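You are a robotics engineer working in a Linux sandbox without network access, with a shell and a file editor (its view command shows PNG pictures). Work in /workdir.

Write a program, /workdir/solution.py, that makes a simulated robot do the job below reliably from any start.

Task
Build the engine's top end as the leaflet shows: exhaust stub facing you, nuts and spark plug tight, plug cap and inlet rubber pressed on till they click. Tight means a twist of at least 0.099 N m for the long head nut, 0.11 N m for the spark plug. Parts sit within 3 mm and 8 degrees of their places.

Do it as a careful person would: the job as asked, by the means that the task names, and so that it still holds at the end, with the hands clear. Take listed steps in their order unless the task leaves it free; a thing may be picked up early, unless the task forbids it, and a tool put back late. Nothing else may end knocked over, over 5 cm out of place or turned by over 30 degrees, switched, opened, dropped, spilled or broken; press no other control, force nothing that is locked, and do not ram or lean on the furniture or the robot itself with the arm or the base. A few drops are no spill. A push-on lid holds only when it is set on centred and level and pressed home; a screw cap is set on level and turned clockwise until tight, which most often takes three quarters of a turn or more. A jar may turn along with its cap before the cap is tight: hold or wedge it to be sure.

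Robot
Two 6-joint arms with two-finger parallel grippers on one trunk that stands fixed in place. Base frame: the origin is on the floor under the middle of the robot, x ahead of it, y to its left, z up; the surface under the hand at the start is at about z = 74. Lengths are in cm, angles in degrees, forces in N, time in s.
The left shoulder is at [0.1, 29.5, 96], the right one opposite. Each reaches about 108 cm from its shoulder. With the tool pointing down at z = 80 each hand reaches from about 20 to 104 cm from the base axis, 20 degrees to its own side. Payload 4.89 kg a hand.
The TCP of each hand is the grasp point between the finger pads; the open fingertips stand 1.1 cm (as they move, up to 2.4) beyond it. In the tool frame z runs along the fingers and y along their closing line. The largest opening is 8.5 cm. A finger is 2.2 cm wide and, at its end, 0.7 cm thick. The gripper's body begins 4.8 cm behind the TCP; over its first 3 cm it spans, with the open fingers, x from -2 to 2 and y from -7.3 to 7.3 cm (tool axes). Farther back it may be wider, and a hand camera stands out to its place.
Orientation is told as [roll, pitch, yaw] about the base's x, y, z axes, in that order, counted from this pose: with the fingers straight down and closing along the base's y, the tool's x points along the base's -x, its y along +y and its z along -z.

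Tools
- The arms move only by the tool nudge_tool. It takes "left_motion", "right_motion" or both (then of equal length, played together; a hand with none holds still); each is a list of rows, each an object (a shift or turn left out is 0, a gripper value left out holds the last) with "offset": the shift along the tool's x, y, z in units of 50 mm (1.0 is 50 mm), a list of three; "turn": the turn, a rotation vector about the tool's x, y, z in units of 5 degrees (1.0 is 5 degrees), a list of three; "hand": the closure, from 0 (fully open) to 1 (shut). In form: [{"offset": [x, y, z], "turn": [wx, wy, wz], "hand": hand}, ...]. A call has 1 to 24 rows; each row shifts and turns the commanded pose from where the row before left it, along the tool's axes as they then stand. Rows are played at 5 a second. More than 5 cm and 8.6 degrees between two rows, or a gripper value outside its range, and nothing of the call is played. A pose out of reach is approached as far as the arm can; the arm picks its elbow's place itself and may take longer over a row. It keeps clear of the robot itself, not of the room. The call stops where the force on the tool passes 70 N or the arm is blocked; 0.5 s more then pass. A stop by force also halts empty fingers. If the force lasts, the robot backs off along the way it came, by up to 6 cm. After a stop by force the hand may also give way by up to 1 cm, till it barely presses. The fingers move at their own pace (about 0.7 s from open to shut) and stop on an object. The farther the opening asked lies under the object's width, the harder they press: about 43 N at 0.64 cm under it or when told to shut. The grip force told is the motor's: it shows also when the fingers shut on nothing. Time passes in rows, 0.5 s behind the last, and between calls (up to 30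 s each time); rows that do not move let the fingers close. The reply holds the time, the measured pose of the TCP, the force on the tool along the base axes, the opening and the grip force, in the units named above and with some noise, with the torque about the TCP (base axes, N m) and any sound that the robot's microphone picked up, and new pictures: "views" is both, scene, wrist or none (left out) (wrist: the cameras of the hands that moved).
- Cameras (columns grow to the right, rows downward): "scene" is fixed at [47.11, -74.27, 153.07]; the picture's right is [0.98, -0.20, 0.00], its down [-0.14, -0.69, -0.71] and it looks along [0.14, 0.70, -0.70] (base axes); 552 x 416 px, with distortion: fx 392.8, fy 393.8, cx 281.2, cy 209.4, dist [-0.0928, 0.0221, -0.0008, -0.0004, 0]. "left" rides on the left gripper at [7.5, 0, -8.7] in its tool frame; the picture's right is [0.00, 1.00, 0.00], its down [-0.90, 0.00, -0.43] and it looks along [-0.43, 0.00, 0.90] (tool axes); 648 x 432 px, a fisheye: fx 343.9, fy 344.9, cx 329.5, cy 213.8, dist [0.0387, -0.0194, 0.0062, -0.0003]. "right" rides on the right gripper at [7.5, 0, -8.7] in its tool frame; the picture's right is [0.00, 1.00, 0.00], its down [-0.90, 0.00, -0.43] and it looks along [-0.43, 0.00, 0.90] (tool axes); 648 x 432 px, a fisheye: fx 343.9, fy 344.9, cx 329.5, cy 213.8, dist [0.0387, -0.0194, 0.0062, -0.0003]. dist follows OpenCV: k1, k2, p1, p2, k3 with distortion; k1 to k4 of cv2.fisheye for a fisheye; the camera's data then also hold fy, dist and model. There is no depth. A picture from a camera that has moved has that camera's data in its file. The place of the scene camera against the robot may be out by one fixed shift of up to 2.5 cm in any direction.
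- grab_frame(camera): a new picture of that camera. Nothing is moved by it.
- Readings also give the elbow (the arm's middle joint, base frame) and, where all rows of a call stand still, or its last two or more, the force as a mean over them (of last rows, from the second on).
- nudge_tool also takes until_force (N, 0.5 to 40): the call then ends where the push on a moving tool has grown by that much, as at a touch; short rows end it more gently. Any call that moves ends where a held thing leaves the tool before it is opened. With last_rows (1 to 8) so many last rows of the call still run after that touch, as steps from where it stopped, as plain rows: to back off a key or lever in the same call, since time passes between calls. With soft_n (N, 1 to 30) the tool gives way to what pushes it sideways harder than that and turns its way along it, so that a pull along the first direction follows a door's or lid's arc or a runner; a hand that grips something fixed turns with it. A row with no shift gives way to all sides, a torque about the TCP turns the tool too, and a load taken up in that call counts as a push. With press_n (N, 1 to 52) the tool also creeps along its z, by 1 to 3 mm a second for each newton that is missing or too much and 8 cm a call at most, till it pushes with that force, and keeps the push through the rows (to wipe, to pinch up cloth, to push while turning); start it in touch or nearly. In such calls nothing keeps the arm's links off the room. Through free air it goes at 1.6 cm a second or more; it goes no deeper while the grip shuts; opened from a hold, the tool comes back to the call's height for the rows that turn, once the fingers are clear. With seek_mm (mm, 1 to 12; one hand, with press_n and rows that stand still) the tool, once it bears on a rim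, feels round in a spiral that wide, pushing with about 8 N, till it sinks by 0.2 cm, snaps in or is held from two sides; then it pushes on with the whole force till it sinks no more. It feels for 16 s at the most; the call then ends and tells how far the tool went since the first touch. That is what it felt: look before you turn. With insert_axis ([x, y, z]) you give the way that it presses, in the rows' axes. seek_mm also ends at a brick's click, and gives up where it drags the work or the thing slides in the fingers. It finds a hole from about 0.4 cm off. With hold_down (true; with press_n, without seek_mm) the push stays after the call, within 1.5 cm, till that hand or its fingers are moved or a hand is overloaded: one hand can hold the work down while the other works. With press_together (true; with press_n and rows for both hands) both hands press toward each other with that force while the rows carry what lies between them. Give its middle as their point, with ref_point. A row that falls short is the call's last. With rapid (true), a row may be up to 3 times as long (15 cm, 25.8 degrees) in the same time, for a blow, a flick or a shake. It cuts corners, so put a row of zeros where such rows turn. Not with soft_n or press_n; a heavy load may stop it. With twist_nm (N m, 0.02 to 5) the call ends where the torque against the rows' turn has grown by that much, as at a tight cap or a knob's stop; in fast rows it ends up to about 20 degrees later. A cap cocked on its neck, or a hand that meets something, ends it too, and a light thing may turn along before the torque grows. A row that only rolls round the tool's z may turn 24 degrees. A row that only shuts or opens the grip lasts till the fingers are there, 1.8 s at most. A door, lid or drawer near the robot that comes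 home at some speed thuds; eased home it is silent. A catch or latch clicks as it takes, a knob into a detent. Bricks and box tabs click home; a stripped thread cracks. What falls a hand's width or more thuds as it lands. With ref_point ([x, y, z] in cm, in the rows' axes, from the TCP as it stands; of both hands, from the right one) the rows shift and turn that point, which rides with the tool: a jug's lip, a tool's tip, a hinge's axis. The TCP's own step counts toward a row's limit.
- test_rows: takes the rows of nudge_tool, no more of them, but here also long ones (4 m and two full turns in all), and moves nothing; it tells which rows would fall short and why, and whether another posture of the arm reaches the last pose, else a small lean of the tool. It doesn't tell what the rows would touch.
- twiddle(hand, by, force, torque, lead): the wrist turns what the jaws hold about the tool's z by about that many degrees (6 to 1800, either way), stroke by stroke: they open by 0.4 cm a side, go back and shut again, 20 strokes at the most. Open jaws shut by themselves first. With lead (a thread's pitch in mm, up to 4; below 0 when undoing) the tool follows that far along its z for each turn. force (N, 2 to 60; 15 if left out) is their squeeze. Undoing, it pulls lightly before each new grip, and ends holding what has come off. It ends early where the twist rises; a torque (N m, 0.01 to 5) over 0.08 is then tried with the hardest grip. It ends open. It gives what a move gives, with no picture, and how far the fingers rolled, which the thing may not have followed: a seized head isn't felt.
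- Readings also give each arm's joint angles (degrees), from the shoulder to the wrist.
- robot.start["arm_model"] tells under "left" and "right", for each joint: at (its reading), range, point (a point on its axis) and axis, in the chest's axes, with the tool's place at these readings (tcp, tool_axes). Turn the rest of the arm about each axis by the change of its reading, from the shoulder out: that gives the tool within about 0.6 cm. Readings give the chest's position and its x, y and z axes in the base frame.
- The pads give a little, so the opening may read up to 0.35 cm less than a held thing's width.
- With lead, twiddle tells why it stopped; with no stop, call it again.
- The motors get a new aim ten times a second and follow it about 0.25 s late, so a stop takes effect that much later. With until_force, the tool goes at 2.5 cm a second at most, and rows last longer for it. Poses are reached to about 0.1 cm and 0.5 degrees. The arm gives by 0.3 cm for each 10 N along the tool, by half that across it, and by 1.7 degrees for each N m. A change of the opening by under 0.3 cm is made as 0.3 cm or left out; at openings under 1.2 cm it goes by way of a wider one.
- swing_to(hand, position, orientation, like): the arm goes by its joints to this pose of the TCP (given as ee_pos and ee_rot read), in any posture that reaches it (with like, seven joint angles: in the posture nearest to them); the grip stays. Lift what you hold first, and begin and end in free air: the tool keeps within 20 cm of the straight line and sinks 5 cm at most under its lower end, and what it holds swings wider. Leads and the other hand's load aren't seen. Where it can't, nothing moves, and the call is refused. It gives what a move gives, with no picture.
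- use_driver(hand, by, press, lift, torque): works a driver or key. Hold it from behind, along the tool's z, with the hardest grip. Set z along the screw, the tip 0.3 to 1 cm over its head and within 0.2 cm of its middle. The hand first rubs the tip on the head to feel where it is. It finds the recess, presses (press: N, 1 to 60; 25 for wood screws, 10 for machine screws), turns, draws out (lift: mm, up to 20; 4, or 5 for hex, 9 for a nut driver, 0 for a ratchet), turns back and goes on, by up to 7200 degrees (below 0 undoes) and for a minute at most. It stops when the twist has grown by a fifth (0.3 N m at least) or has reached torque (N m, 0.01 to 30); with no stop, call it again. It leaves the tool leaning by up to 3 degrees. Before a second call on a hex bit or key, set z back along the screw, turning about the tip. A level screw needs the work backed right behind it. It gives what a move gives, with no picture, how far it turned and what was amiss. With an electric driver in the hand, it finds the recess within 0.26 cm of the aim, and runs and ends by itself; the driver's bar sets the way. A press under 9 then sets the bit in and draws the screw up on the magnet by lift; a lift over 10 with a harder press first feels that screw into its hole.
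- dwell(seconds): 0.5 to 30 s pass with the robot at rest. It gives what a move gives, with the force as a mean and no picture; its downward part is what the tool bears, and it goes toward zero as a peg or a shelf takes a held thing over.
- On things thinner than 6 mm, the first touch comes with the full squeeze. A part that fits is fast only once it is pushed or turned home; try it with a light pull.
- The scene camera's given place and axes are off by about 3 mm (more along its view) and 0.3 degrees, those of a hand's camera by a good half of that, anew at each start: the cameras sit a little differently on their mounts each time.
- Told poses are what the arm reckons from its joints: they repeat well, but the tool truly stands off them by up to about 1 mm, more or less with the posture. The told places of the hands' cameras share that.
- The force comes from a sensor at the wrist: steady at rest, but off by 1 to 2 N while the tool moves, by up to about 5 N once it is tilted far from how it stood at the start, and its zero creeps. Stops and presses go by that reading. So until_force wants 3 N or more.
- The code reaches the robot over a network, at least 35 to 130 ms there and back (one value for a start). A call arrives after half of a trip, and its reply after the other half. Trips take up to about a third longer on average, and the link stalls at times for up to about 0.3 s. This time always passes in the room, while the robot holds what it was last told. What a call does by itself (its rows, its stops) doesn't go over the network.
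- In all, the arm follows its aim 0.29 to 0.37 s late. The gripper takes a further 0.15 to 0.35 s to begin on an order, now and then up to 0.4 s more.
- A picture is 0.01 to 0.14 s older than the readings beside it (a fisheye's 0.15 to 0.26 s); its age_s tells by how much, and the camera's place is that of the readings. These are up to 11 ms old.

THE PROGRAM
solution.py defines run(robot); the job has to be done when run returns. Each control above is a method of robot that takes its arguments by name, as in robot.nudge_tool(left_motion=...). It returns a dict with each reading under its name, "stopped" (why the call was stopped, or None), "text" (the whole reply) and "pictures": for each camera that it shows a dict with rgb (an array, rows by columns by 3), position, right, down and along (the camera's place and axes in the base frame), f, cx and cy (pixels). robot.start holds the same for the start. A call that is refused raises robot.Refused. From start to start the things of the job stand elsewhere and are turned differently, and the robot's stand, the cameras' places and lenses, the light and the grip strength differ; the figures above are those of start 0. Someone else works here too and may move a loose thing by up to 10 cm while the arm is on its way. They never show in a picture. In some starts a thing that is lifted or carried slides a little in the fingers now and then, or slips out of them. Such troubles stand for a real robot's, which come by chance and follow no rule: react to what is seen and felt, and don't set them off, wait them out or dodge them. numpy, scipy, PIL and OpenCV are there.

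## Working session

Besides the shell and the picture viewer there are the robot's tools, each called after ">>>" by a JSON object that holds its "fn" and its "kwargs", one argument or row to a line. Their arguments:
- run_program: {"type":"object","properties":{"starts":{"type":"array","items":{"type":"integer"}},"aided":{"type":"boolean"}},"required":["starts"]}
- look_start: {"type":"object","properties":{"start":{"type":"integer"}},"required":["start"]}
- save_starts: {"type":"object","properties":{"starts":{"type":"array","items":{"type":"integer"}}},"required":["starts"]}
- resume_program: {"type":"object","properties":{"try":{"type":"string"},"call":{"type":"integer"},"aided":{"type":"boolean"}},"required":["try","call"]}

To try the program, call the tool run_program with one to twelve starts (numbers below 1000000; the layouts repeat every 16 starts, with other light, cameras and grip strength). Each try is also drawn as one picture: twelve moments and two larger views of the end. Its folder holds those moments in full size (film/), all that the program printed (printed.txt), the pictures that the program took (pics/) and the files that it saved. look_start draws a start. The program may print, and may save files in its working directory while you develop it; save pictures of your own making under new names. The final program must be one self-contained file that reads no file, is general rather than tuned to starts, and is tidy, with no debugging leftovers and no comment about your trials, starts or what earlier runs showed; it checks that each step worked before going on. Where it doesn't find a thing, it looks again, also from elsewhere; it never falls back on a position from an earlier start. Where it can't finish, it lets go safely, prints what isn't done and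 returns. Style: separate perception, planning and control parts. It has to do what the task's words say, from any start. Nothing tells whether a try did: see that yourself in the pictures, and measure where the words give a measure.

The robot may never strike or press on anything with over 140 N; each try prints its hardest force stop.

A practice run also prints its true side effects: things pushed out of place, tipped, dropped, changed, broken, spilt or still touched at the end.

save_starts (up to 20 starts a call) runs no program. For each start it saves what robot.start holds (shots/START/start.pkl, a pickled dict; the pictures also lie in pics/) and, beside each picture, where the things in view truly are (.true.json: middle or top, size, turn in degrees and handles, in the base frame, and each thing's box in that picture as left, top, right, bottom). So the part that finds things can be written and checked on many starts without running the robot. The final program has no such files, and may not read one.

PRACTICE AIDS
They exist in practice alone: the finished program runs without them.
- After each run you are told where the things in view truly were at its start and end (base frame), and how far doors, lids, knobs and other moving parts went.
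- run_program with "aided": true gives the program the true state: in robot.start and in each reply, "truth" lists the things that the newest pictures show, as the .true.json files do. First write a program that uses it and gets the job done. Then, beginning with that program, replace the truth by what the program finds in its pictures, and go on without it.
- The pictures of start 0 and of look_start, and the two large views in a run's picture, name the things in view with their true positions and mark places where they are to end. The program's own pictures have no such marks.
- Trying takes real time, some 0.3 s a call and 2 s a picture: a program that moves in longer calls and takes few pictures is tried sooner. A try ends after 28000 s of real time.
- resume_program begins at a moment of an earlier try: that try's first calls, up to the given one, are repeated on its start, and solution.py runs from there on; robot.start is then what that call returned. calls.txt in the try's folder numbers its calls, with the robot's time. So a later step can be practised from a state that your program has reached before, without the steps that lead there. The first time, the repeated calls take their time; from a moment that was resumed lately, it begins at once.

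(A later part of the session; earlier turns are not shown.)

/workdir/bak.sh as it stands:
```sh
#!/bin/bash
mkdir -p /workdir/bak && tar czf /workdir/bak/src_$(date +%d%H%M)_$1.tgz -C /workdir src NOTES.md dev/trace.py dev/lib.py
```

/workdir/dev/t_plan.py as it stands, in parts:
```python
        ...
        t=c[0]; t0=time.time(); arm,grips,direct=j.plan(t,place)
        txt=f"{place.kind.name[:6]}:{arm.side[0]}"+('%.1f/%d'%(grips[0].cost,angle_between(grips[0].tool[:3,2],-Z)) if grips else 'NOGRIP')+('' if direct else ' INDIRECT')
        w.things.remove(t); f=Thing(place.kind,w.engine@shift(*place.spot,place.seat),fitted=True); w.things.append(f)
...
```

>>> {"fn": "run_program", "kwargs": {
  "starts": [3,7]
}}

```text
start 3: the program ran to its end; ended at 771 s after 386 calls; force stops 1, the hardest at 70 N; side effects: none; picture: runs/019_start3/film.png
truly, at the start (base frame, cm): green base gasket middle [84.6, 19.4, 75.8], turned -87.0 degrees; copper head gasket middle [83.9, 33.4, 75.8], turned -87.0 degrees; cylinder barrel middle [63.0, 8.7, 77.4], turned 127.0 degrees; cylinder head middle [64.8, 25.6, 75.3], turned 173.0 degrees; dowel sleeve middle [83.5, -27.7, 75.7], turned -100.0 degrees; dowel sleeve middle [84.7, -32.0, 75.7], turned 0.0 degrees; head washer middle [71.4, -20.2, 75.8], turned -84.0 degrees; head washer middle [71.9, -25.6, 75.8], turned -84.0 degrees; head washer middle [72.5, -31.1, 75.8], turned -84.0 degrees; head washer middle [73.0, -36.6, 75.8], turned -84.0 degrees; long head nut middle [75.6, -25.6, 75.5], turned 40.0 degrees; long head nut middle [81.7, -39.4, 75.5], turned -58.0 degrees; long head nut middle [62.5, -21.5, 75.5], turned 9.0 degrees; long head nut middle [89.5, -45.2, 74.6],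 turned -16.0 degrees; spark plug middle [68.1, -31.7, 75.9], turned -26.0 degrees; red plug cap middle [56.6, -37.8, 75.0], turned 7.0 degrees
truly, at the end (base frame, cm): green base gasket middle [74.4, 3.0, 87.9], turned -91.0 degrees; cylinder barrel middle [73.3, 3.0, 91.4], turned -91.0 degrees; cylinder head middle [74.6, 3.0, 96.3], turned 90.0 degrees; head washer middle [73.0, -21.1, 75.0], turned -120.0 degrees; head washer middle [72.0, -26.0, 75.8], turned -84.0 degrees; head washer middle [72.5, -31.4, 75.8], turned -84.0 degrees; head washer middle [72.9, -36.2, 75.8], turned -85.0 degrees; long head nut middle [75.6, -25.9, 75.5], turned 39.0 degrees; long head nut middle [81.8, -39.7, 75.5], turned -58.0 degrees; long head nut middle [62.5, -22.0, 75.5], turned 7.0 degrees; long head nut middle [89.5, -45.2, 74.6], turned -16.0 degrees; spark plug middle [68.1, -32.0, 75.9], turned -26.0 degrees; red plug cap middle [56.6, -37.8, 75.0], turned 7.0 degrees; inlet rubber middle [74.5, -6.8, 87.5], turned 169.0 degrees
washer: the fingers missed the washer
washer: the fingers missed the washer
washer: the fingers missed the washer
washer: the fingers missed the washer
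washer: the fingers missed the washer
washer: the fingers missed the washer
washer: the fingers missed the washer
Stopped: the washer could not be fitted. Not done: washer, washer, washer, washer, head nut, head nut, head nut, head nut, spark plug, plug cap.
calls 386 views 76 real 908 cpu 123

start 7: the program ran to its end; ended at 2737 s after 1340 calls; force stops 0; side effects: none; picture: runs/019_start7/film.png
truly, at the start (base frame, cm): green base gasket middle [81.1, 21.1, 75.8], turned -94.0 degrees; copper head gasket middle [82.0, 35.1, 75.8], turned -94.0 degrees; cylinder barrel middle [61.7, 24.8, 77.4], turned 132.0 degrees; cylinder head middle [62.9, 41.8, 75.3], turned 44.0 degrees; dowel sleeve middle [68.5, -6.2, 75.6], turned -10.0 degrees; dowel sleeve middle [57.5, -2.9, 74.8], turned 60.0 degrees; head washer middle [72.2, -27.2, 75.8], turned -81.0 degrees; head washer middle [73.0, -32.7, 75.8], turned -81.0 degrees; head washer middle [73.9, -38.1, 75.8], turned -81.0 degrees; head washer middle [74.7, -43.5, 75.8], turned -81.0 degrees; long head nut middle [62.0, -28.4, 75.5], turned -138.0 degrees; long head nut middle [86.2, -6.0, 74.6], turned 120.0 degrees; long head nut middle [72.1, -24.0, 75.5], turned 111.0 degrees; long head nut middle [63.1, -7.7, 74.6], turned 161.0 degrees; spark plug middle [71.7, -19.0, 75.0], turned 138.0 degrees; red plug cap middle [78.9, -20.1, 75.0], turned 138.0 degrees
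truly, at the end (base frame, cm): green base gasket middle [74.5, 3.0, 87.9], turned -90.0 degrees; cylinder barrel middle [73.2, 3.0, 91.4], turned -90.0 degrees; cylinder head middle [74.5, 2.9, 96.3], turned 90.0 degrees; head washer middle [71.6, 5.9, 96.3], turned -87.0 degrees; head washer middle [71.5, 0.1, 96.3], turned -95.0 degrees; head washer middle [77.4, 5.8, 96.3], turned -95.0 degrees; head washer middle [77.3, 0.0, 96.3], turned 97.0 degrees; long head nut middle [77.4, 0.1, 97.8], turned 76.0 degrees; long head nut middle [71.6, 0.1, 97.8], turned -124.0 degrees; long head nut middle [71.6, 5.9, 97.8], turned -106.0 degrees; long head nut middle [77.4, 5.9, 97.8], turned -112.0 degrees; spark plug middle [74.5, 2.9, 99.3], turned -132.0 degrees; red plug cap middle [74.5, 2.9, 101.4], turned -91.0 degrees; inlet rubber middle [74.5, -6.8, 87.5], turned -72.0 degrees
dowel: the fingers met something on their way down
dowel: the dowel has moved
The top end is built.
calls 1340 views 127 real 4939 cpu 235
```

```bash
cd /workdir; cat /tmp/p1.txt | sed 's/head n/N/g; s/washer/W/g; s/dowel/D/g; s/INDIRECT/IND/g' | cut -c1-420; grep -e '====' -e '-- ' -e 'done ' runs/019_start7/log.txt | awk '{printf "%s/%d %s %s; ", $1,$2,$3,$4}' | cut -c1-1800
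```

```text
5 24s inlet :r0.3/15+r0.4 D:l1.0/31+l0.9 D:r1.3/24+r1.5 green :l1.4/0 barrel:l0.3/9 copper:l1.3/0 head:l0.3/19 W:r2.6/0 W:r0.3/0 IND W:r0.2/0 IND W:r1.7/0 N:r0.2/29+l0.3/7/120 N:r1.2/15 IND+r1.4/29/90 N:r0.3/30+l1.1/29/120 N:rNOGRIP IND+r0.6/21/120 spark :r0.2/29+l1.4/29/120 plug c:r0.5/19+l1.6
1 41s inlet :r0.2/18+r0.1 D:l1.0/23+l0.9 D:r1.1/24+r1.0 green :l1.1/0 barrel:l0.2/0 copper:l1.2/0 head:l0.2/9 W:r1.1/0 W:r1.9/0 W:r0.3/0 IND W:r0.9/0 N:r0.2/30+l0.1/0/120 N:r1.9/29+r0.7/21/120 N:r0.3/29+l0.4/7/120 N:lNOGRIP IND+l0.1/0/120 spark :l0.2/29+l0.6/0/120 plug c:r0.3/13+l1.0
14 95s inlet :r0.1/0+r0.0 D:l1.0/24+l0.9 D:r1.0/24+r0.9 green :l1.1/0 barrel:l0.1/0 copper:l1.1/0 head:l0.1/0 W:r0.6/0 W:r0.6/0 W:r0.6/0 W:r0.6/0 N:r0.2/30+l0.0/0/120 N:l0.2/30+r0.1/0/120 N:r1.9/45 IND+l0.0/0/120 N:r0.4/30+l0.0/0/120 spark :l2.0/30 IND+l0.4/0/120 plug c:r0.6/19+r0.1
10 63s inlet :r0.1/0+r0.1 D:l0.9/19+l0.9 D:r1.1/23+r0.9 green :l1.1/0 barrel:l0.1/0 copper:l1.1/0 head:l0.1/0 W:r0.9/0 W:r0.9/0 W:r1.8/0 W:r0.8/0 N:r0.2/29+l0.0/0/120 N:r1.2/10+l0.1/0/120 N:r0.3/29+l0.1/0/120 N:l0.3/29+l0.1/0/120 spark :r0.2/30+l0.5/0/120 plug c:r0.3/29+l0.4
12 61s inlet :r0.1/0+r0.1 D:r1.0/24+l0.9 D:r1.0/24+r0.9 green :l1.1/0 barrel:l0.1/0 copper:l1.1/0 head:l0.1/0 W:r0.9/0 W:r1.0/0 W:r1.2/0 W:r0.9/0 N:r0.2/30+l0.0/0/120 N:l0.2/29+l0.1/0/120 N:r0.3/30+l0.1/0/120 N:r0.4/29+l0.1/0/120 spark :r0.2/29+l0.5/0/120 plug c:r2.0/30 IND+l0.4
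18 59s inlet :r0.2/30+r0.1 D:r1.1/24+l0.9 D:r0.8/29+r0.9 green :l1.2/0 barrel:l0.1/0 copper:l1.2/0 head:l0.1/0 W:r0.6/0 W:r0.7/0 W:r1.6/0 W:r0.6/0 N:r0.3/29+l0.1/0/120 N:r0.4/30+l0.2/0/120 N:l1.1/17+l0.1/0/120 N:r0.4/29+l0.1/0/120 spark :l1.8/10+l0.5/0/120 plug c:r1.3/30 IND+l0.4
20 70s inlet :r0.2/15+r0.1 D:l2.5/12+l0.9 D:r0.8/30+r0.9 green :l1.0/0 barrel:l0.1/0 copper:l1.1/0 head:l0.1/0 W:r1.0/0 W:r1.0/0 W:r1.8/0 W:r0.9/0 N:r0.2/29+l0.0/0/120 N:l0.2/29+l0.2/0/120 N:r0.3/29+l0.1/0/120 N:r0.4/29+l0.1/0/120 spark :r0.2/30+l0.5/0/120 plug c:r0.6/39+l0.4
23 60s inlet :r0.2/22+r0.1 D:l1.1/51+l0.9 D:r1.1/23+r1.0 green :l1.1/0 barrel:l0.1/0 copper:l1.2/0 head:l0.1/0 W:r1.0/0 W:r1.0/0 W:r1.9/0 W:r1.0/0 N:r0.2/30+l0.0/0/120 N:l0.6/28+l0.2/0/120 N:r0.7/30+l0.1/0/120 N:r1.0/10+l0.1/0/120 spark :r0.7/20+l0.5/0/120 plug c:r0.8/19+l0.4
25 62s inlet :r0.1/0+r0.1 D:r1.1/24+l0.9 D:r1.0/23+r0.9 green :l1.0/0 barrel:l0.1/0 copper:l1.1/0 head:l0.1/0 W:r0.8/0 W:r1.0/0 W:r1.9/0 W:r0.8/0 N:r1.7/30 IND+l0.0/0/120 N:l0.2/29+l0.2/0/120 N:r0.3/30+l0.1/0/120 N:r0.4/29+l0.1/0/120 spark :r2.5/15 IND+l0.5/0/120 plug c:r0.8/30+l0.4
27 60s inlet :r0.1/0+r0.1 D:r1.1/24+l0.9 D:r1.1/24+r0.9 green :l1.0/0 barrel:l0.1/0 copper:l1.0/0 head:l0.1/0 W:l0.9/0 W:r0.9/0 W:r1.8/0 W:r0.8/0 N:r1.6/30 IND+l0.0/0/120 N:r0.4/30+l0.2/0/120 N:r2.5/39+l0.1/0/120 N:rNOGRIP IND+l0.1/0/120 spark :l1.4/15 IND+l0.5/0/120 plug c:r0.7/10+l0.4
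3 64s inlet :l0.2/20+r0.1 D:r1.1/24+l0.9 D:r1.1/24+r1.0 green :l1.1/0 barrel:l0.1/0 copper:l1.1/0 head:l0.1/0 W:r0.8/0 W:r0.9/0 W:r1.8/0 W:r0.8/0 N:r0.3/29+l0.1/0/120 N:l0.2/30+l0.2/0/120 N:r0.7/30+l0.1/0/120 N:r0.4/29+l0.1/0/120 spark :r0.2/30+l0.5/0/120 plug c:r0.3/30+l0.4
6 78s inlet :r0.1/0+r0.0 D:r1.1/11+l0.9 D:r0.8/30+r0.9 green :l1.2/0 barrel:l0.1/0 copper:l1.2/0 head:l0.1/0 W:r0.8/0 W:r0.8/0 W:r0.8/0 W:r0.8/0 N:r0.2/29+l0.0/0/120 N:l0.2/30+l0.1/0/120 N:r0.7/13+l0.0/0/120 N:l0.3/30+l0.0/0/120 spark :r0.6/20+l0.5/0/120 plug c:r0.3/30+l0.1
8 48s inlet :r0.1/0+r0.1 D:r1.1/23+l0.9 D:r1.1/24+r0.9 green :l1.1/0 barrel:l0.1/0 copper:l1.1/0 head:l0.1/0 W:r0.8/0 W:r0.8/0 W:r1.1/0 W:r0.8/0 N:r0.2/29+l0.0/0/120 N:r1.2/30+l0.2/0/120 N:r0.3/29+l0.1/0/120 N:r0.4/30+l0.1/0/120 spark :r0.2/29+l0.5/0/120 plug c:l0.3/29+l0.4
30/45 ==== inlet; 58/132 ==== dowel; 104/232 -- press_dowel; 115/256 done press_dowel; 115/256 ==== dowel; 151/340 -- press_dowel; 161/361 done press_dowel; 161/361 ==== green; 189/413 ==== barrel; 220/488 ==== copper; 246/533 ==== head; 272/576 ==== washer; 299/625 ==== washer; 329/685 ==== washer; 355/731 ==== washer; 381/782 ==== head; 407/834 -- screw; 465/1047 -- tighten; 520/1107 done tighten; 522/1109 -- tighten; 553/1143 done tighten; 555/1145 -- tighten; 586/1180 done tighten; 588/1182 -- tighten; 602/1198 done tighten; 604/1201 done screw; 604/1201 ==== head; 640/1277 -- screw; 701/1488 -- tighten; 738/1530 done tighten; 740/1532 -- tighten; 795/1592 done tighten; 798/1598 -- tighten; 829/1632 done tighten; 831/1635 -- tighten; 845/1651 done tighten; 847/1655 done screw; 847/1655 ==== head; 875/1720 -- screw; 938/1943 -- tighten; 993/2002 done tighten; 995/2004 -- tighten; 1026/2037 done tighten; 1028/2040 -- tighten; 1042/2057 done tighten; 1044/2060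 done screw; 1044/2060 ==== head; 1076/2126 -- screw; 1136/2341 -- tighten; 1191/2402 done tighten; 1194/2408 -- tighten; 1208/2424 done tighten; 1210/2428 done screw; 1210/2428 ==== spark; 1238/2483 -- screw; 1278/2631 -- tighten; 1304/2661 done tighten; 1306/2664 done screw; 1306/2664 ==== plug; 
```

View /workdir/runs/019_start7/film.png

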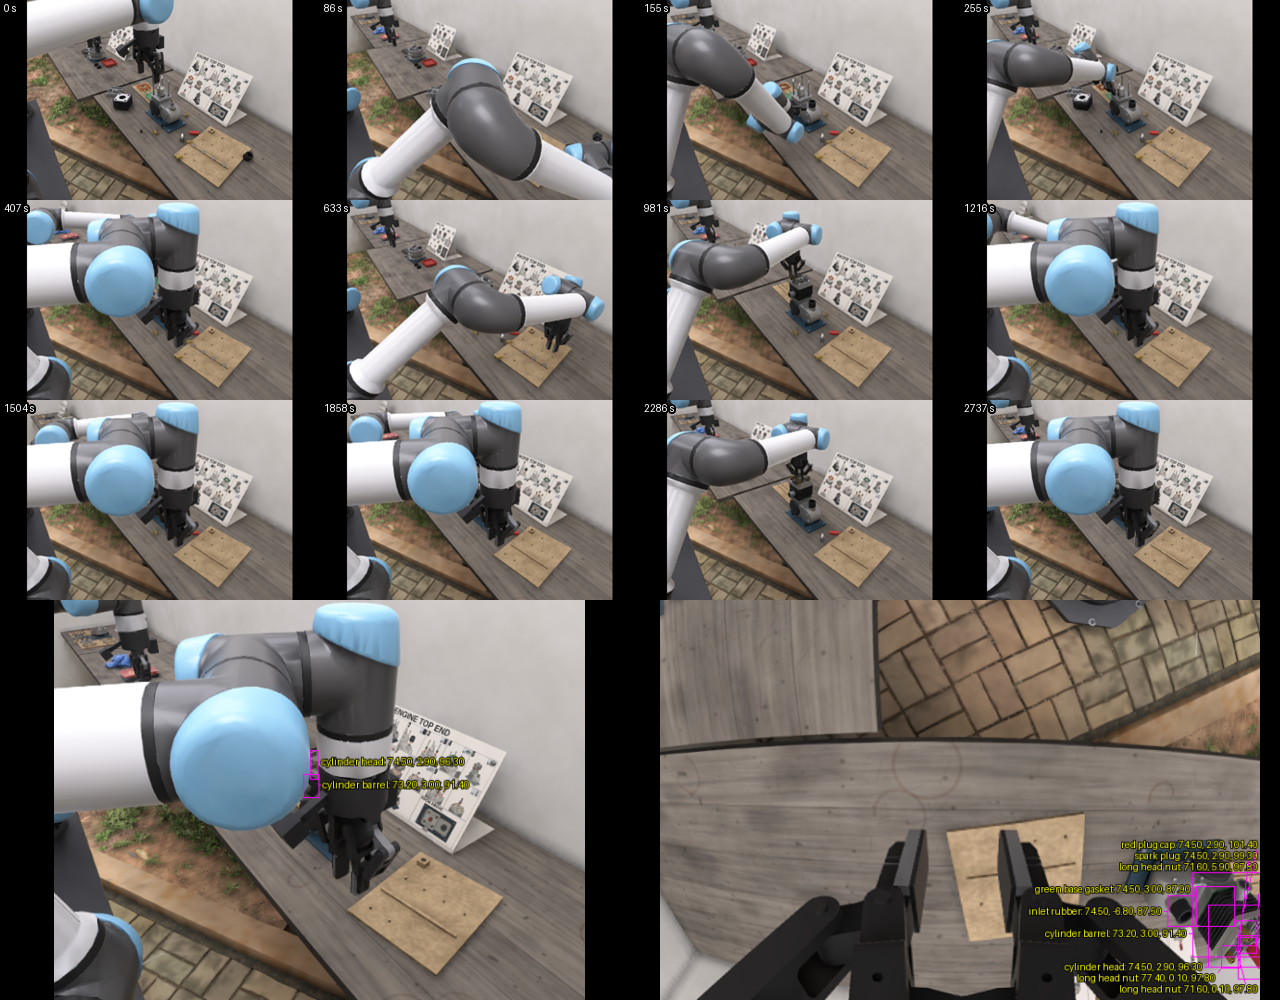

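```bash
cd /workdir && ./bak.sh full1; ls -la --time-style=full-iso runs/019_start3 runs/019_start7 | awk '{print $7,$9}' | cut -c1-8,19- | tr '\n' ' '; echo; awk '$1>=400 && $1<=604' runs/019_start7/log.txt | grep -v "l [0-9]*  \[" | sed 's/stopped in row/row/; s/ *\. / /; s/  */ /g' | cut -c1-170 | awk 'NR<=22 || NR>28'; echo ....; awk '$1>=1228' runs/019_start7/log.txt | grep -v "l [0-9]*  \[" | grep -v twist_nm | sed 's/stopped in row/row/; s/ *\. / /; s/  */ /g' | cut -c1-210
```

```text
    09:20:41 . 09:05:04 .. 00:00:00 calls.txt 09:20:41 film 00:00:00 film.png 09:20:11 log.txt 09:19:56 pics 09:20:14 printed.txt 09:05:04 solution.py 09:19:56 views.pkl       10:28:32 . 09:05:04 .. 00:00:00 calls.txt 10:28:32 film 00:00:00 film.png 10:27:21 log.txt 10:27:20 pics 10:27:24 printed.txt 09:05:04 solution.py 10:27:21 views.pkl 
 401 827.0 held v90 s0.81 n149 d[ 0.03 0 -0. ] a0.9
 401 827.0 engine v90 s0.59 n112 d[-0.01 0.08 0 ] y0.13
 402 828.6 aimed lean 59 err [-0.02 -0.01 -0.03]
 403 830.5 r 7 {'until_force': 4} [ 71.61 3.79 100.09] w 1.48 g 35.6 F [-1.3 -2.7 -2.7] Tz -0.2 row 7 (right hand): TOUCH
 403 830.5 lowered [ 0.03 -0.02 23.23] click False
 404 832.0 r 2 [ 71.61 3.79 100.1 ] w 2.48 g 0.1 F [-1.3 -2.7 -3.1] Tz -0.17 
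 407 834.8 engine v91 s0.60 n146 d[-0.01 -0.23 -0 ] y0.12
 407 834.8 ON v91 head nut s0.65 n216 off[0 0.17 1.17] lean0.4
 407 834.8 -- screw
 408 848.7 r 23 [ 71.59 5.89 106.4 ] w 2.48 g 0.0 F [0.5 0.2 0.1] Tz -0.01 
 410 849.8 engine v92 s0.69 n983 d[ 0.01 -0 -0. ] y0.60
 412 853.6 r 7 {'until_force': 5} [ 71.51 5.83 100.64] w 2.48 g 0.1 F [ 0.3 -0.2 0.7] Tz 0.01 
 413 855.3 r 2 [ 71.55 5.91 100.67] w 1.44 g 36.1 F [1.5 2.6 0.4] Tz 0.01 
 414 860.1 r 20 {'twist_nm': 0.1} [ 71.6 5.89 100.62] w 1.32 g 36.2 F [3. 3.7 0.5] Tz 0.03 
 415 864.8 r 16 [ 71.57 5.81 100.63] w 2.4 g 0.0 F [ 0.4 -0.1 0.5] Tz -0.01 
 416 866.4 r 2 [ 71.57 5.86 100.64] w 1.28 g 35.3 F [1. 2.3 0.3] Tz -0.01 
 417 871.1 r 20 {'twist_nm': 0.1} [ 71.62 5.9 100.58] w 1.28 g 35.8 F [2.3 2.9 0.1] Tz 0.0 
 418 875.4 r 16 [ 71.6 5.77 100.65] w 2.4 g 0.0 F [0.7 0.1 0. ] Tz -0.01 
 419 877.2 r 2 [ 71.6 5.86 100.65] w 1.28 g 36.0 F [1.8 2.5 0.4] Tz -0.02 
 420 883.1 r 20 {'twist_nm': 0.1} [ 71.6 5.87 100.61] w 1.28 g 35.6 F [2.8 2.8 0.2] Tz 0.0 
 421 887.4 r 16 [ 71.56 5.77 100.6 ] w 2.4 g 0.0 F [0.4 0.2 0. ] Tz 0.0 
 422 889.2 r 2 [ 71.56 5.88 100.63] w 1.28 g 35.7 F [1.2 2.7 0.2] Tz 0.01 
 429 915.5 r 20 {'twist_nm': 0.1} [ 71.63 5.88 100.54] w 1.28 g 35.8 F [2.8 2.9 0.2] Tz 0.01 
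 430 919.9 r 16 [ 71.55 5.82 100.64] w 2.4 g 0.1 F [0.3 0.5 0.2] Tz 0.0 
 431 921.4 r 2 [ 71.57 5.88 100.62] w 1.28 g 35.9 F [1.3 2.7 0.2] Tz -0.02 
 432 926.9 r 20 {'twist_nm': 0.1} [ 71.63 5.9 100.58] w 1.28 g 35.4 F [2.4 3. 0.2] Tz -0.01 
 433 931.3 r 16 [ 71.59 5.8 100.64] w 2.4 g 0.1 F [0.5 0.3 0.5] Tz -0.02 
 434 933.0 r 2 [ 71.58 5.87 100.62] w 1.28 g 35.9 F [1.4 2.9 0.4] Tz 0.0 
 435 937.7 r 20 {'twist_nm': 0.1} [ 71.6 5.87 100.58] w 1.28 g 35.9 F [2.3 3.3 0.1] Tz 0.0 
 436 942.1 r 16 [ 71.54 5.79 100.58] w 2.4 g 0.0 F [0.7 0.2 0.2] Tz -0.01 
 437 943.8 r 2 [ 71.56 5.89 100.63] w 1.28 g 35.4 F [1.9 3.2 0.2] Tz -0.01 
 438 948.5 r 20 {'twist_nm': 0.1} [ 71.63 5.89 100.55] w 1.28 g 36.2 F [4.9 5.6 0.2] Tz 0.01 
 439 953.3 r 16 [ 71.54 5.78 100.63] w 2.4 g 0.2 F [0.3 0.4 0.1] Tz -0.01 
 440 955.0 r 2 [ 71.57 5.86 100.65] w 1.28 g 36.0 F [1.5 3. 0.2] Tz -0.01 
 441 959.8 r 20 {'twist_nm': 0.1} [ 71.62 5.88 100.6 ] w 1.28 g 35.1 F [3. 2.9 0.4] Tz 0.01 
 442 964.5 r 16 [ 71.56 5.82 100.66] w 2.4 g 0.1 F [0.4 0.3 0.1] Tz 0.01 
 443 966.0 r 2 [ 71.59 5.88 100.65] w 1.28 g 35.9 F [1.1 2.4 0. ] Tz 0.01 
 444 970.9 r 20 {'twist_nm': 0.1} [ 71.63 5.89 100.61] w 1.28 g 35.7 F [2.4 3.4 0.2] Tz 0.02 
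 445 975.0 r 16 [ 71.58 5.76 100.61] w 2.4 g 0.1 F [0.7 0.2 0. ] Tz 0.0 
 446 976.8 r 2 [ 71.59 5.86 100.63] w 1.28 g 36.2 F [1.7 2.8 0.1] Tz 0.0 
 447 981.5 r 20 {'twist_nm': 0.1} [ 71.6 5.87 100.58] w 1.28 g 35.9 F [2.8 3.8 0.6] Tz 0.01 
 448 986.2 r 16 [ 71.55 5.78 100.7 ] w 2.4 g 0.1 F [0.4 0. 0. ] Tz -0.02 
 449 988.0 r 2 [ 71.57 5.85 100.69] w 1.28 g 35.4 F [1.5 2.8 0.2] Tz -0.01 
 450 992.8 r 20 {'twist_nm': 0.1} [ 71.61 5.87 100.65] w 1.28 g 35.6 F [3.2 3. 0.5] Tz -0.01 
 451 997.6 r 16 [ 71.59 5.8 100.64] w 2.4 g 0.0 F [0.3 0.2 0.2] Tz -0.02 
 452 999.3 r 2 [ 71.58 5.84 100.63] w 1.28 g 36.2 F [0.9 2.8 0. ] Tz -0.01 
 453 1004.0 r 20 {'twist_nm': 0.1} [ 71.62 5.86 100.59] w 1.28 g 35.6 F [2.9 4. 0.1] Tz 0.01 
 454 1008.8 r 16 [ 71.57 5.77 100.6 ] w 2.4 g 0.0 F [0.3 0.4 0.3] Tz -0.01 
 455 1010.3 r 2 [ 71.58 5.88 100.59] w 1.28 g 36.3 F [1.6 2.5 0.6] Tz 0.0 
 456 1015.1 r 20 {'twist_nm': 0.1} [ 71.61 5.89 100.55] w 1.28 g 35.5 F [3.1 3.3 0.3] Tz 0.02 
 457 1019.9 r 16 [ 71.58 5.77 100.66] w 2.4 g 0.1 F [0.4 0.4 0.4] Tz 0.0 
 458 1021.4 r 2 [ 71.57 5.89 100.64] w 1.28 g 35.8 F [2.6 2.6 0.1] Tz -0.01 
 459 1026.3 r 20 {'twist_nm': 0.1} [ 71.61 5.9 100.6 ] w 1.28 g 35.8 F [3.2 3.1 0.1] Tz 0.01 
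 460 1030.6 r 16 [ 71.54 5.76 100.6 ] w 2.4 g 0.0 F [0.3 0.3 0.4] Tz 0.0 
 461 1032.1 r 2 [ 71.58 5.87 100.6 ] w 1.28 g 35.8 F [2.6 3.2 0.3] Tz -0.01 
 462 1036.9 r 20 {'twist_nm': 0.1} [ 71.62 5.89 100.56] w 1.28 g 36.1 F [3. 3.1 0.2] Tz 0.01 
 463 1041.2 r 16 [ 71.53 5.8 100.63] w 2.4 g 0.1 F [0.2 0.2 0.3] Tz 0.01 
 464 1043.0 r 2 [ 71.55 5.89 100.64] w 1.28 g 36.1 F [1.5 2.6 0.4] Tz 0.0 
 465 1047.1 r 20 {'twist_nm': 0.1} [ 71.6 5.91 100.6 ] w 1.28 g 35.6 F [0.8 0.7 0.1] Tz -0.1 row 17 (right hand): the torque grew by the amount asked; the commanded pose 
 465 1047.1 -- tighten
 466 1050.1 r 9 [ 71.53 5.78 100.66] w 2.4 g 0.1 F [0.7 0.1 0.2] Tz 0.0 
 471 1055.5 twist -0.000
 472 1057.0 r 2 [ 71.61 5.86 100.6 ] w 1.28 g 35.5 F [2.4 2.8 0. ] Tz -0.03 
 478 1063.4 twist 0.053
 484 1069.7 twist 0.059
 490 1076.0 twist 0.071
 496 1082.3 twist 0.089
 502 1088.6 twist 0.114
 508 1094.9 twist 0.126
 514 1101.3 twist 0.120
 520 1107.6 twist 0.130
 520 1107.6 done tighten False
 521 1108.7 r 2 [ 71.59 5.79 100.56] w 1.44 g 35.7 F [-0.1 0.4 0.1] Tz 0.12 
 522 1109.6 r 8 {'twist_nm': 0.1} [ 71.59 5.79 100.56] w 1.44 g 35.6 F [ 0. 0.3 -0.1] Tz 0.03 row 2 (right hand): the torque grew by the amount asked; the commanded pose 
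 522 1109.6 -- tighten
 523 1110.9 r 1 [ 71.59 5.79 100.56] w 2.4 g 0.1 F [0.1 0. 0.1] Tz 0.01 
 528 1116.3 twist 0.008
 529 1117.8 r 2 [ 71.59 5.79 100.56] w 1.44 g 35.5 F [ 0.7 -0.2 0.1] Tz 0.07 
 535 1124.2 twist 0.118
 541 1130.5 twist 0.096
 547 1136.8 twist 0.066
 553 1143.1 twist 0.006
 553 1143.1 done tighten False
 554 1144.2 r 2 [ 71.56 5.8 100.56] w 1.48 g 35.5 F [-0.8 0.2 0.5] Tz -0.01 
 555 1145.1 r 5 {'twist_nm': 0.1} [ 71.56 5.8 100.56] w 1.48 g 36.0 F [ 0.2 0.3 -0.2] Tz -0.18 row 2 (right hand): the torque grew by the amount asked; the commanded pose
 555 1145.1 -- tighten
 556 1147.8 r 9 [ 71.57 5.8 100.58] w 2.4 g 0.1 F [ 0.4 -0.1 -0.2] Tz -0.02 
 561 1153.2 twist -0.012
 562 1154.9 r 2 [ 71.62 5.84 100.59] w 1.48 g 35.7 F [1.8 1.8 0.7] Tz -0.01 
 568 1161.2 twist -0.006
 574 1167.5 twist -0.016
 580 1173.8 twist -0.054
 586 1180.2 twist -0.105
 586 1180.2 done tighten False
 587 1181.3 r 2 [ 71.61 5.82 100.6 ] w 1.36 g 35.9 F [3.3 2.8 0. ] Tz -0.11 
 588 1182.5 r 11 {'twist_nm': 0.1} [ 71.62 5.77 100.61] w 1.32 g 35.0 F [1.6 0.1 0.1] Tz -0.02 row 4 (right hand): the torque grew by the amount asked; the commanded pose
 588 1182.5 -- tighten
 589 1183.8 r 1 [ 71.62 5.76 100.61] w 2.44 g 0.1 F [ 0.6 -0.1 -0.2] Tz -0.01 
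 594 1189.2 twist -0.016
 595 1190.8 r 2 [ 71.62 5.76 100.61] w 1.32 g 35.9 F [0.6 0.7 0.1] Tz 0.02 
 601 1197.0 twist 0.178
 602 1198.0 done tighten True
 603 1199.5 r 2 [ 71.62 5.8 100.61] w 2.48 g 0.0 F [ 0.4 -0.2 -0.1] Tz -0.02 
 604 1201.3 done screw None
 604 1201.3 ==== head nut (2.9, -2.9)
 604 1201.3 plan left cost 0.32 lean 30 open 2.8 direct True
....
1228 2464.4 held v117 s0.36 n237 d[0.01 0 0. ] a0.1
1232 2475.3 held v118 s0.56 n235 d[-0.02 0 0. ] a0.4
1232 2475.3 engine v118 s0.65 n367 d[-0.01 0 -0.01] y0.13
1233 2477.0 aimed lean 71 err [-0.01 0.01 -0.03]
1234 2479.4 r 8 {'until_force': 4} [ 74.95 1.26 101.55] w 1.16 g 36.3 F [-1.1 -2.4 -4.4] Tz -0.21 row 8 (right hand): TOUCH
1234 2479.4 lowered [ 0.03 0.04 22.83] click False
1235 2480.9 r 2 [ 74.94 1.17 101.56] w 2.0 g 0.1 F [-0.6 -3. -4.5] Tz -0.19 
1238 2483.8 engine v119 s0.69 n194 d[ 0.01 -0.03 -0 ] y-0.01
1238 2483.8 ON v119 spark plug s0.46 n278 off[ 0.07 -0.1 0.49] lean0.7
1238 2483.8 -- screw
1239 2496.8 r 24 [ 74.43 2.9 106.34] w 3.32 g 0.0 F [ 0.3 0.2 -1. ] Tz -0.01 
1241 2497.8 engine v120 s0.81 n786 d[ 0.02 -0.05 -0 ] y0.17
1243 2501.6 r 7 {'until_force': 5} [ 74.51 2.85 100.52] w 3.32 g 0.0 F [ 0.5 0.1 -0.8] Tz 0.0 
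1244 2503.6 r 2 [ 74.5 2.85 100.53] w 2.28 g 36.4 F [ 0.3 0.1 -0.7] Tz 0.0 
1246 2513.1 r 16 [ 74.48 2.86 100.5 ] w 3.32 g 0.2 F [ 0.6 0.2 -1.9] Tz -0.02 
1247 2514.8 r 2 [ 74.49 2.87 100.52] w 2.28 g 35.8 F [ 1. 0.2 -1.3] Tz -0.01 
1249 2524.9 r 16 [ 74.5 2.88 100.47] w 3.32 g 0.0 F [ 0.5 0.2 -1.4] Tz 0.0 
1250 2526.6 r 2 [ 74.5 2.88 100.48] w 2.28 g 35.6 F [ 0.7 0. -1. ] Tz -0.02 
1252 2536.5 r 16 [ 74.54 2.9 100.51] w 3.32 g 0.0 F [ 0.6 -0.1 -1.8] Tz -0.01 
1253 2538.2 r 2 [ 74.51 2.9 100.52] w 2.28 g 36.2 F [-1.1 -0.3 -1.3] Tz -0.03 
1255 2548.1 r 16 [ 74.45 2.9 100.45] w 3.32 g 0.0 F [ 0.6 -0.3 -1.4] Tz -0.02 
1256 2549.6 r 2 [ 74.48 2.9 100.45] w 2.24 g 35.8 F [ 0.5 -0.1 -1.7] Tz -0.02 
1258 2558.7 r 16 [ 74.52 2.88 100.45] w 3.36 g 0.1 F [ 0.7 0. -1.4] Tz 0.0 
1259 2560.2 r 2 [ 74.49 2.87 100.46] w 2.08 g 35.6 F [ 0.1 -0.1 -1.1] Tz 0.01 
1261 2569.3 r 16 [ 74.51 2.83 100.48] w 3.4 g 0.0 F [ 0.5 -0.1 -1.2] Tz 0.0 
1262 2570.9 r 2 [ 74.51 2.84 100.5 ] w 2.12 g 36.2 F [ 0.8 0. -1. ] Tz 0.01 
1264 2579.9 r 16 [ 74.51 2.87 100.48] w 3.4 g 0.1 F [ 0.6 0.4 -1.6] Tz 0.0 
1265 2581.5 r 2 [ 74.51 2.87 100.49] w 2.12 g 35.6 F [ 0.3 0. -1.4] Tz 0.01 
1267 2590.6 r 16 [ 74.51 2.87 100.47] w 3.4 g 0.1 F [ 0.9 0. -1.5] Tz -0.02 
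1268 2592.3 r 2 [ 74.51 2.87 100.48] w 2.12 g 35.1 F [ 0.8 0.1 -1.1] Tz -0.02 
1270 2603.0 r 16 [ 74.52 2.9 100.47] w 3.4 g 0.0 F [ 0.4 -0.2 -1.4] Tz -0.02 
1271 2604.7 r 2 [ 74.51 2.9 100.48] w 2.12 g 35.4 F [ 0. -0.2 -1.5] Tz -0.01 
1273 2613.8 r 16 [ 74.46 2.88 100.49] w 3.4 g 0.0 F [ 0.7 0.1 -1. ] Tz 0.01 
1274 2615.5 r 2 [ 74.5 2.87 100.5 ] w 2.08 g 35.9 F [ 2.3 -0.2 -1. ] Tz 0.01 
1276 2624.6 r 16 [ 74.51 2.9 100.47] w 3.4 g 0.1 F [ 0.3 0. -1.3] Tz -0.01 
1277 2626.1 r 2 [ 74.5 2.9 100.47] w 2.08 g 35.5 F [ 0.5 0.2 -1.2] Tz 0.0 
1278 2631.3 -- tighten
1279 2634.2 r 9 [ 74.5 2.9 100.44] w 3.4 g 0.0 F [ 0.3 0. -1.4] Tz 0.01 
1284 2639.7 twist 0.010
1285 2641.4 r 2 [ 74.51 2.9 100.44] w 2.08 g 36.0 F [ 0.6 -0.4 -1.7] Tz 0.01 
1291 2647.7 twist 0.120
1297 2654.0 twist 0.140
1303 2660.3 twist 0.172
1304 2661.3 done tighten True
1305 2663.0 r 2 [ 74.51 2.9 100.44] w 3.4 g 0.0 F [ 0.6 -0.1 -1.3] Tz -0.01 
1306 2664.7 done screw None
1306 2664.7 ==== plug cap (0.0, 0.0)
1306 2664.7 plan right cost 0.81 lean 20 open 3.4 direct True
1307 2673.0 r 24 [ 82.71 -18.35 83.34] w 8.48 g 0.1 F [1.2 0.4 0. ] Tz -0.02 
1310 2679.3 r 20 [ 83.09 -19.55 83.21] w 8.48 g 0.0 F [ 0.1 -0.1 -0.7] Tz -0.01 
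1312 2680.3 detect plug cap v[121, 122]: [ 78.85 -20.12 75.01] c0.75 s0.86 z0.00
1312 2680.3 plan right cost 0.92 lean 20 open 3.4 direct True
1313 2687.5 r 21 [ 78.18 -19.51 82.58] w 3.44 g 0.0 F [ 1.5 -0.1 -1.9] Tz -0.04 
1315 2688.5 again v123 s0.87/0.86 d[0.07 0.02 0 ]
1317 2692.2 r 7 {'until_force': 5} [ 78.22 -19.42 76.77] w 3.44 g 0.1 F [ 1.1 0.1 -1.6] Tz -0.03 
1318 2693.7 r 2 [ 78.21 -19.42 76.78] w 2.08 g 35.8 F [ 0.8 0.3 -1.3] Tz -0.02 
1322 2697.8 held v124 s0.69 n138 d[-0.02 -0 -0. ] a0.4
1326 2708.1 held v125 s0.78 n138 d[-0.12 -0.01 0.29] a4.8
1326 2708.1 engine v125 s0.72 n159 d[ 0.01 -0.04 -0 ] y0.05
1329 2711.3 held v126 s0.84 n80 d[-0.01 0.01 -0 ] a0.1
1329 2711.3 engine v126 s0.79 n228 d[ 0.02 -0.03 -0 ] y0.05
1330 2712.9 aimed lean 65 err [ 0.03 -0.01 -0.07]
1331 2714.8 r 7 {'until_force': 4} [ 74.51 1.24 105.4 ] w 2.08 g 35.9 F [-1.6 -2.1 -5.2] Tz -0.17 row 7 (right hand): TOUCH
1332 2716.2 r 3 {'until_force': 4} [ 74.53 1.22 105.41] w 2.08 g 35.7 F [-3.1 -1.3 -4.8] Tz -0.16 row 3 (right hand): TOUCH
1333 2722.8 r 4 {'press_n': 8, 'seek_mm': 3} [ 74.42 1.28 102.53] w 2.08 g 35.5 F [-0.8 -3.1 -4. ] Tz -0.1 the right tool went since the first touch: [-0.06, 0.04, -2.77] | row 4 (right hand): it sank and bears
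1333 2722.8 lowered [ 0.02 0.37 25.13] click False
1334 2725.1 r 8 {'press_n': 8} [ 74.45 1.28 102.44] w 2.08 g 35.8 F [-1.7 -4.2 8.5] Tz -0.1 
1335 2727.5 r 8 {'press_n': 15} [ 74.44 1.21 102.35] w 2.12 g 35.6 F [-1.9 -4.8 15.3] Tz -0.2 heard: snap
1336 2729.2 r 2 [ 74.44 1.2 102.35] w 3.0 g 0.0 F [-0.8 -3.5 -6. ] Tz -0.08 
1339 2732.0 engine v127 s0.71 n202 d[ 0.05 -0 -0. ] y0.02
1339 2732.0 ON v127 plug cap s0.92 n144 off[-0.01 0.05 -0.03] lean0.9
```

```bash
cd /workdir && grep -A32 -m1 '==== washer' runs/019_start3/log.txt | sed 's/stopped in row/row/; s/ *\. / /; s/  */ /g' | cut -c1-200; grep -B3 -A3 'force on the tool passed\|70 N' runs/019_start3/log.txt | sed 's/  */ /g' | cut -c1-260 | head -20
```

```text
 274 552.7 ==== washer (-2.9, 2.9)
 274 552.7 plan right cost 0.86 lean 0 open 3.0 direct True
 277 567.4 r 18 [ 72.02 -24.51 84.24] w 8.5 g 0.1 F [ 0.3 -0.6 -0.4] Tz 0.06 
 280 572.6 r 15 [ 73.17 -21.69 85.04] w 8.5 g 0.0 F [ 0.3 -0.6 -0.1] Tz -0.02 
 282 573.6 detect washer v[56, 57]: [ 71.39 -20.18 75.75] c0.48 s0.96; [ 79.57 -11.26 74.88] c0.20 s0.44; [ 69.36 -10.92 74.89] c0.09 s0.38
 282 573.6 plan right cost 0.71 lean 0 open 3.0 direct True
 283 580.2 r 22 [ 71.32 -20.16 83.68] w 3.08 g 0.0 F [ 0.2 -0.2 -0.4] Tz 0.0 
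 285 581.3 again v58 s0.91/0.96 d[-0.07 -0.03 0 ]
 287 584.8 r 7 {'until_force': 5} [ 71.33 -20.21 77.96] w 3.08 g 0.1 F [ 0.1 -0.7 0.1] Tz 0.01 
 288 586.7 r 2 [ 71.37 -20.2 78.21] w 0.0 g 28.9 F [-0.1 -0.5 5.1] Tz 0.01 
 290 589.9 r 2 [ 71.38 -20.2 78.22] w 3.01 g 0.1 F [ 0.4 -0.1 -0.2] Tz -0.01 
 291 591.6 SETBACK the fingers missed the washer
 291 591.6 plan right cost 0.69 lean 0 open 3.0 direct True
 292 595.9 r 9 [ 73.02 -22.12 84.96] w 8.5 g 0.1 F [ 0.1 -0.1 0. ] Tz 0.02 
 295 601.8 r 19 [ 73.41 -23.67 84.34] w 8.5 g 0.0 F [ 0.3 -0.2 -0.2] Tz 0.03 
 297 602.9 detect washer v[59, 60]: [ 71.45 -20 75.76] c0.47 s0.85; [ 78.91 -11.59 75.8 ] c0.22 s0.38; [ 69.19 -11.26 74.88] c0.12 s0.35
 297 602.9 plan right cost 0.53 lean 0 open 3.0 direct True
 298 608.8 r 20 [ 71.46 -20.03 83.73] w 3.01 g 0.0 F [ 0.9 -0.3 -0.9] Tz -0.01 
 300 609.8 again v61 s0.92/0.85 d[-0.13 -0.04 -0 ]
 304 615.7 r 7 {'until_force': 5} [ 71.33 -19.98 77.96] w 3.01 g 0.0 F [-0.6 -0.2 2. ] Tz 0.0 
 305 617.4 r 2 [ 71.37 -20. 78.18] w 0.0 g 29.0 F [-0.2 -0.8 7.4] Tz 0.0 
 307 620.4 r 2 [ 71.37 -20. 78.19] w 3.01 g 0.1 F [ 0.3 -0.3 -0.7] Tz 0.0 
 308 622.2 SETBACK the fingers missed the washer
 308 622.2 plan right cost 0.51 lean 0 open 3.0 direct True
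 309 626.4 r 7 [ 73.04 -21.97 84.89] w 8.5 g 0.1 F [ 0. -0.2 -0.2] Tz 0.01 
 312 632.4 r 19 [ 73.51 -23.59 84.41] w 8.5 g 0.1 F [ 0.1 -0.1 -0.4] Tz 0.03 
 314 633.4 detect washer v[62, 63]: [ 71.47 -19.94 75.77] c0.48 s0.75; [ 79.56 -11.29 74.88] c0.19 s0.45
 314 633.4 plan right cost 0.60 lean 0 open 3.0 direct True
 315 639.4 r 20 [ 71.49 -19.97 83.71] w 3.04 g 0.1 F [ 0.4 -0.3 -0.9] Tz -0.01 
 317 640.4 again v64 s0.83/0.75 d[-0.08 -0.04 -0 ]
 319 644.0 r 7 {'until_force': 5} [ 71.37 -19.99 77.98] w 3.04 g 0.0 F [ 0.3 -0.4 1.2] Tz 0.0 
 320 645.7 r 2 [ 71.4 -19.95 78.22] w 0.0 g 29.2 F [-0.8 0.1 7.6] Tz -0.01 
 322 649.1 r 2 [ 71.39 -19.94 78.23] w 3.01 g 0.0 F [ 0.4 -0.6 -1.1] Tz -0.01 
 362 727.3 . r 17 [ 71.53 -20.78 83.74] w 3.04 g 0.0 F [ 0.1 -0.3 -0.7] Tz -0.01 
 364 728.4 again v73 s0.88/0.66 d[-0.1 -0.09 -0. ]
 366 732.0 . r 7 {'until_force': 5} [ 71.43 -20.84 77.96] w 3.04 g 0.0 F [-0.2 -0.7 0. ] Tz -0.01 
 367 733.0 . r 2 [ 71.42 -20.81 78.24] w 0.56 g 0.2 F [ 0.3 0.2 -0.3] Tz -0.01 stopped in row 1 (right hand): the force on the tool passed its limit at 70 N (the readings are from after the stop); the commanded pose is now the measured one
 369 735.6 . r 2 [ 71.41 -20.81 78.14] w 3.01 g 0.0 F [ 0. -0.5 -0.7] Tz -0.01 
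 370 737.3 SETBACK the fingers missed the washer
 370 737.3 plan right cost 0.74 lean 0 open 3.0 direct True
```

```bash
cd /workdir; ls; wc -l src/*.py; ls runs | tail; nproc; free -g
```

```text
__pycache__
bak
bak.sh
build.py
dev
mont.py
pics
pr.sh
runs
shots
solution.py
src
start0
v
   263 src/a_geometry.py
   254 src/b_shapes.py
   197 src/c_fit.py
   247 src/d_find.py
   165 src/e_plan1.py
    40 src/e_plan2_sight.py
   270 src/e_plan3_grasp.py
   214 src/f_control.py
   117 src/g_scout.py
   321 src/h_job.py
  2088 total
017_start20
017_start23
017_start25
017_start27
017_start3
017_start6
017_start8
018_start0
019_start3
019_start7
2
               total        used        free      shared  buff/cache   available
Mem:               3           0           3           0           0           3
Swap:              0           0           0
```

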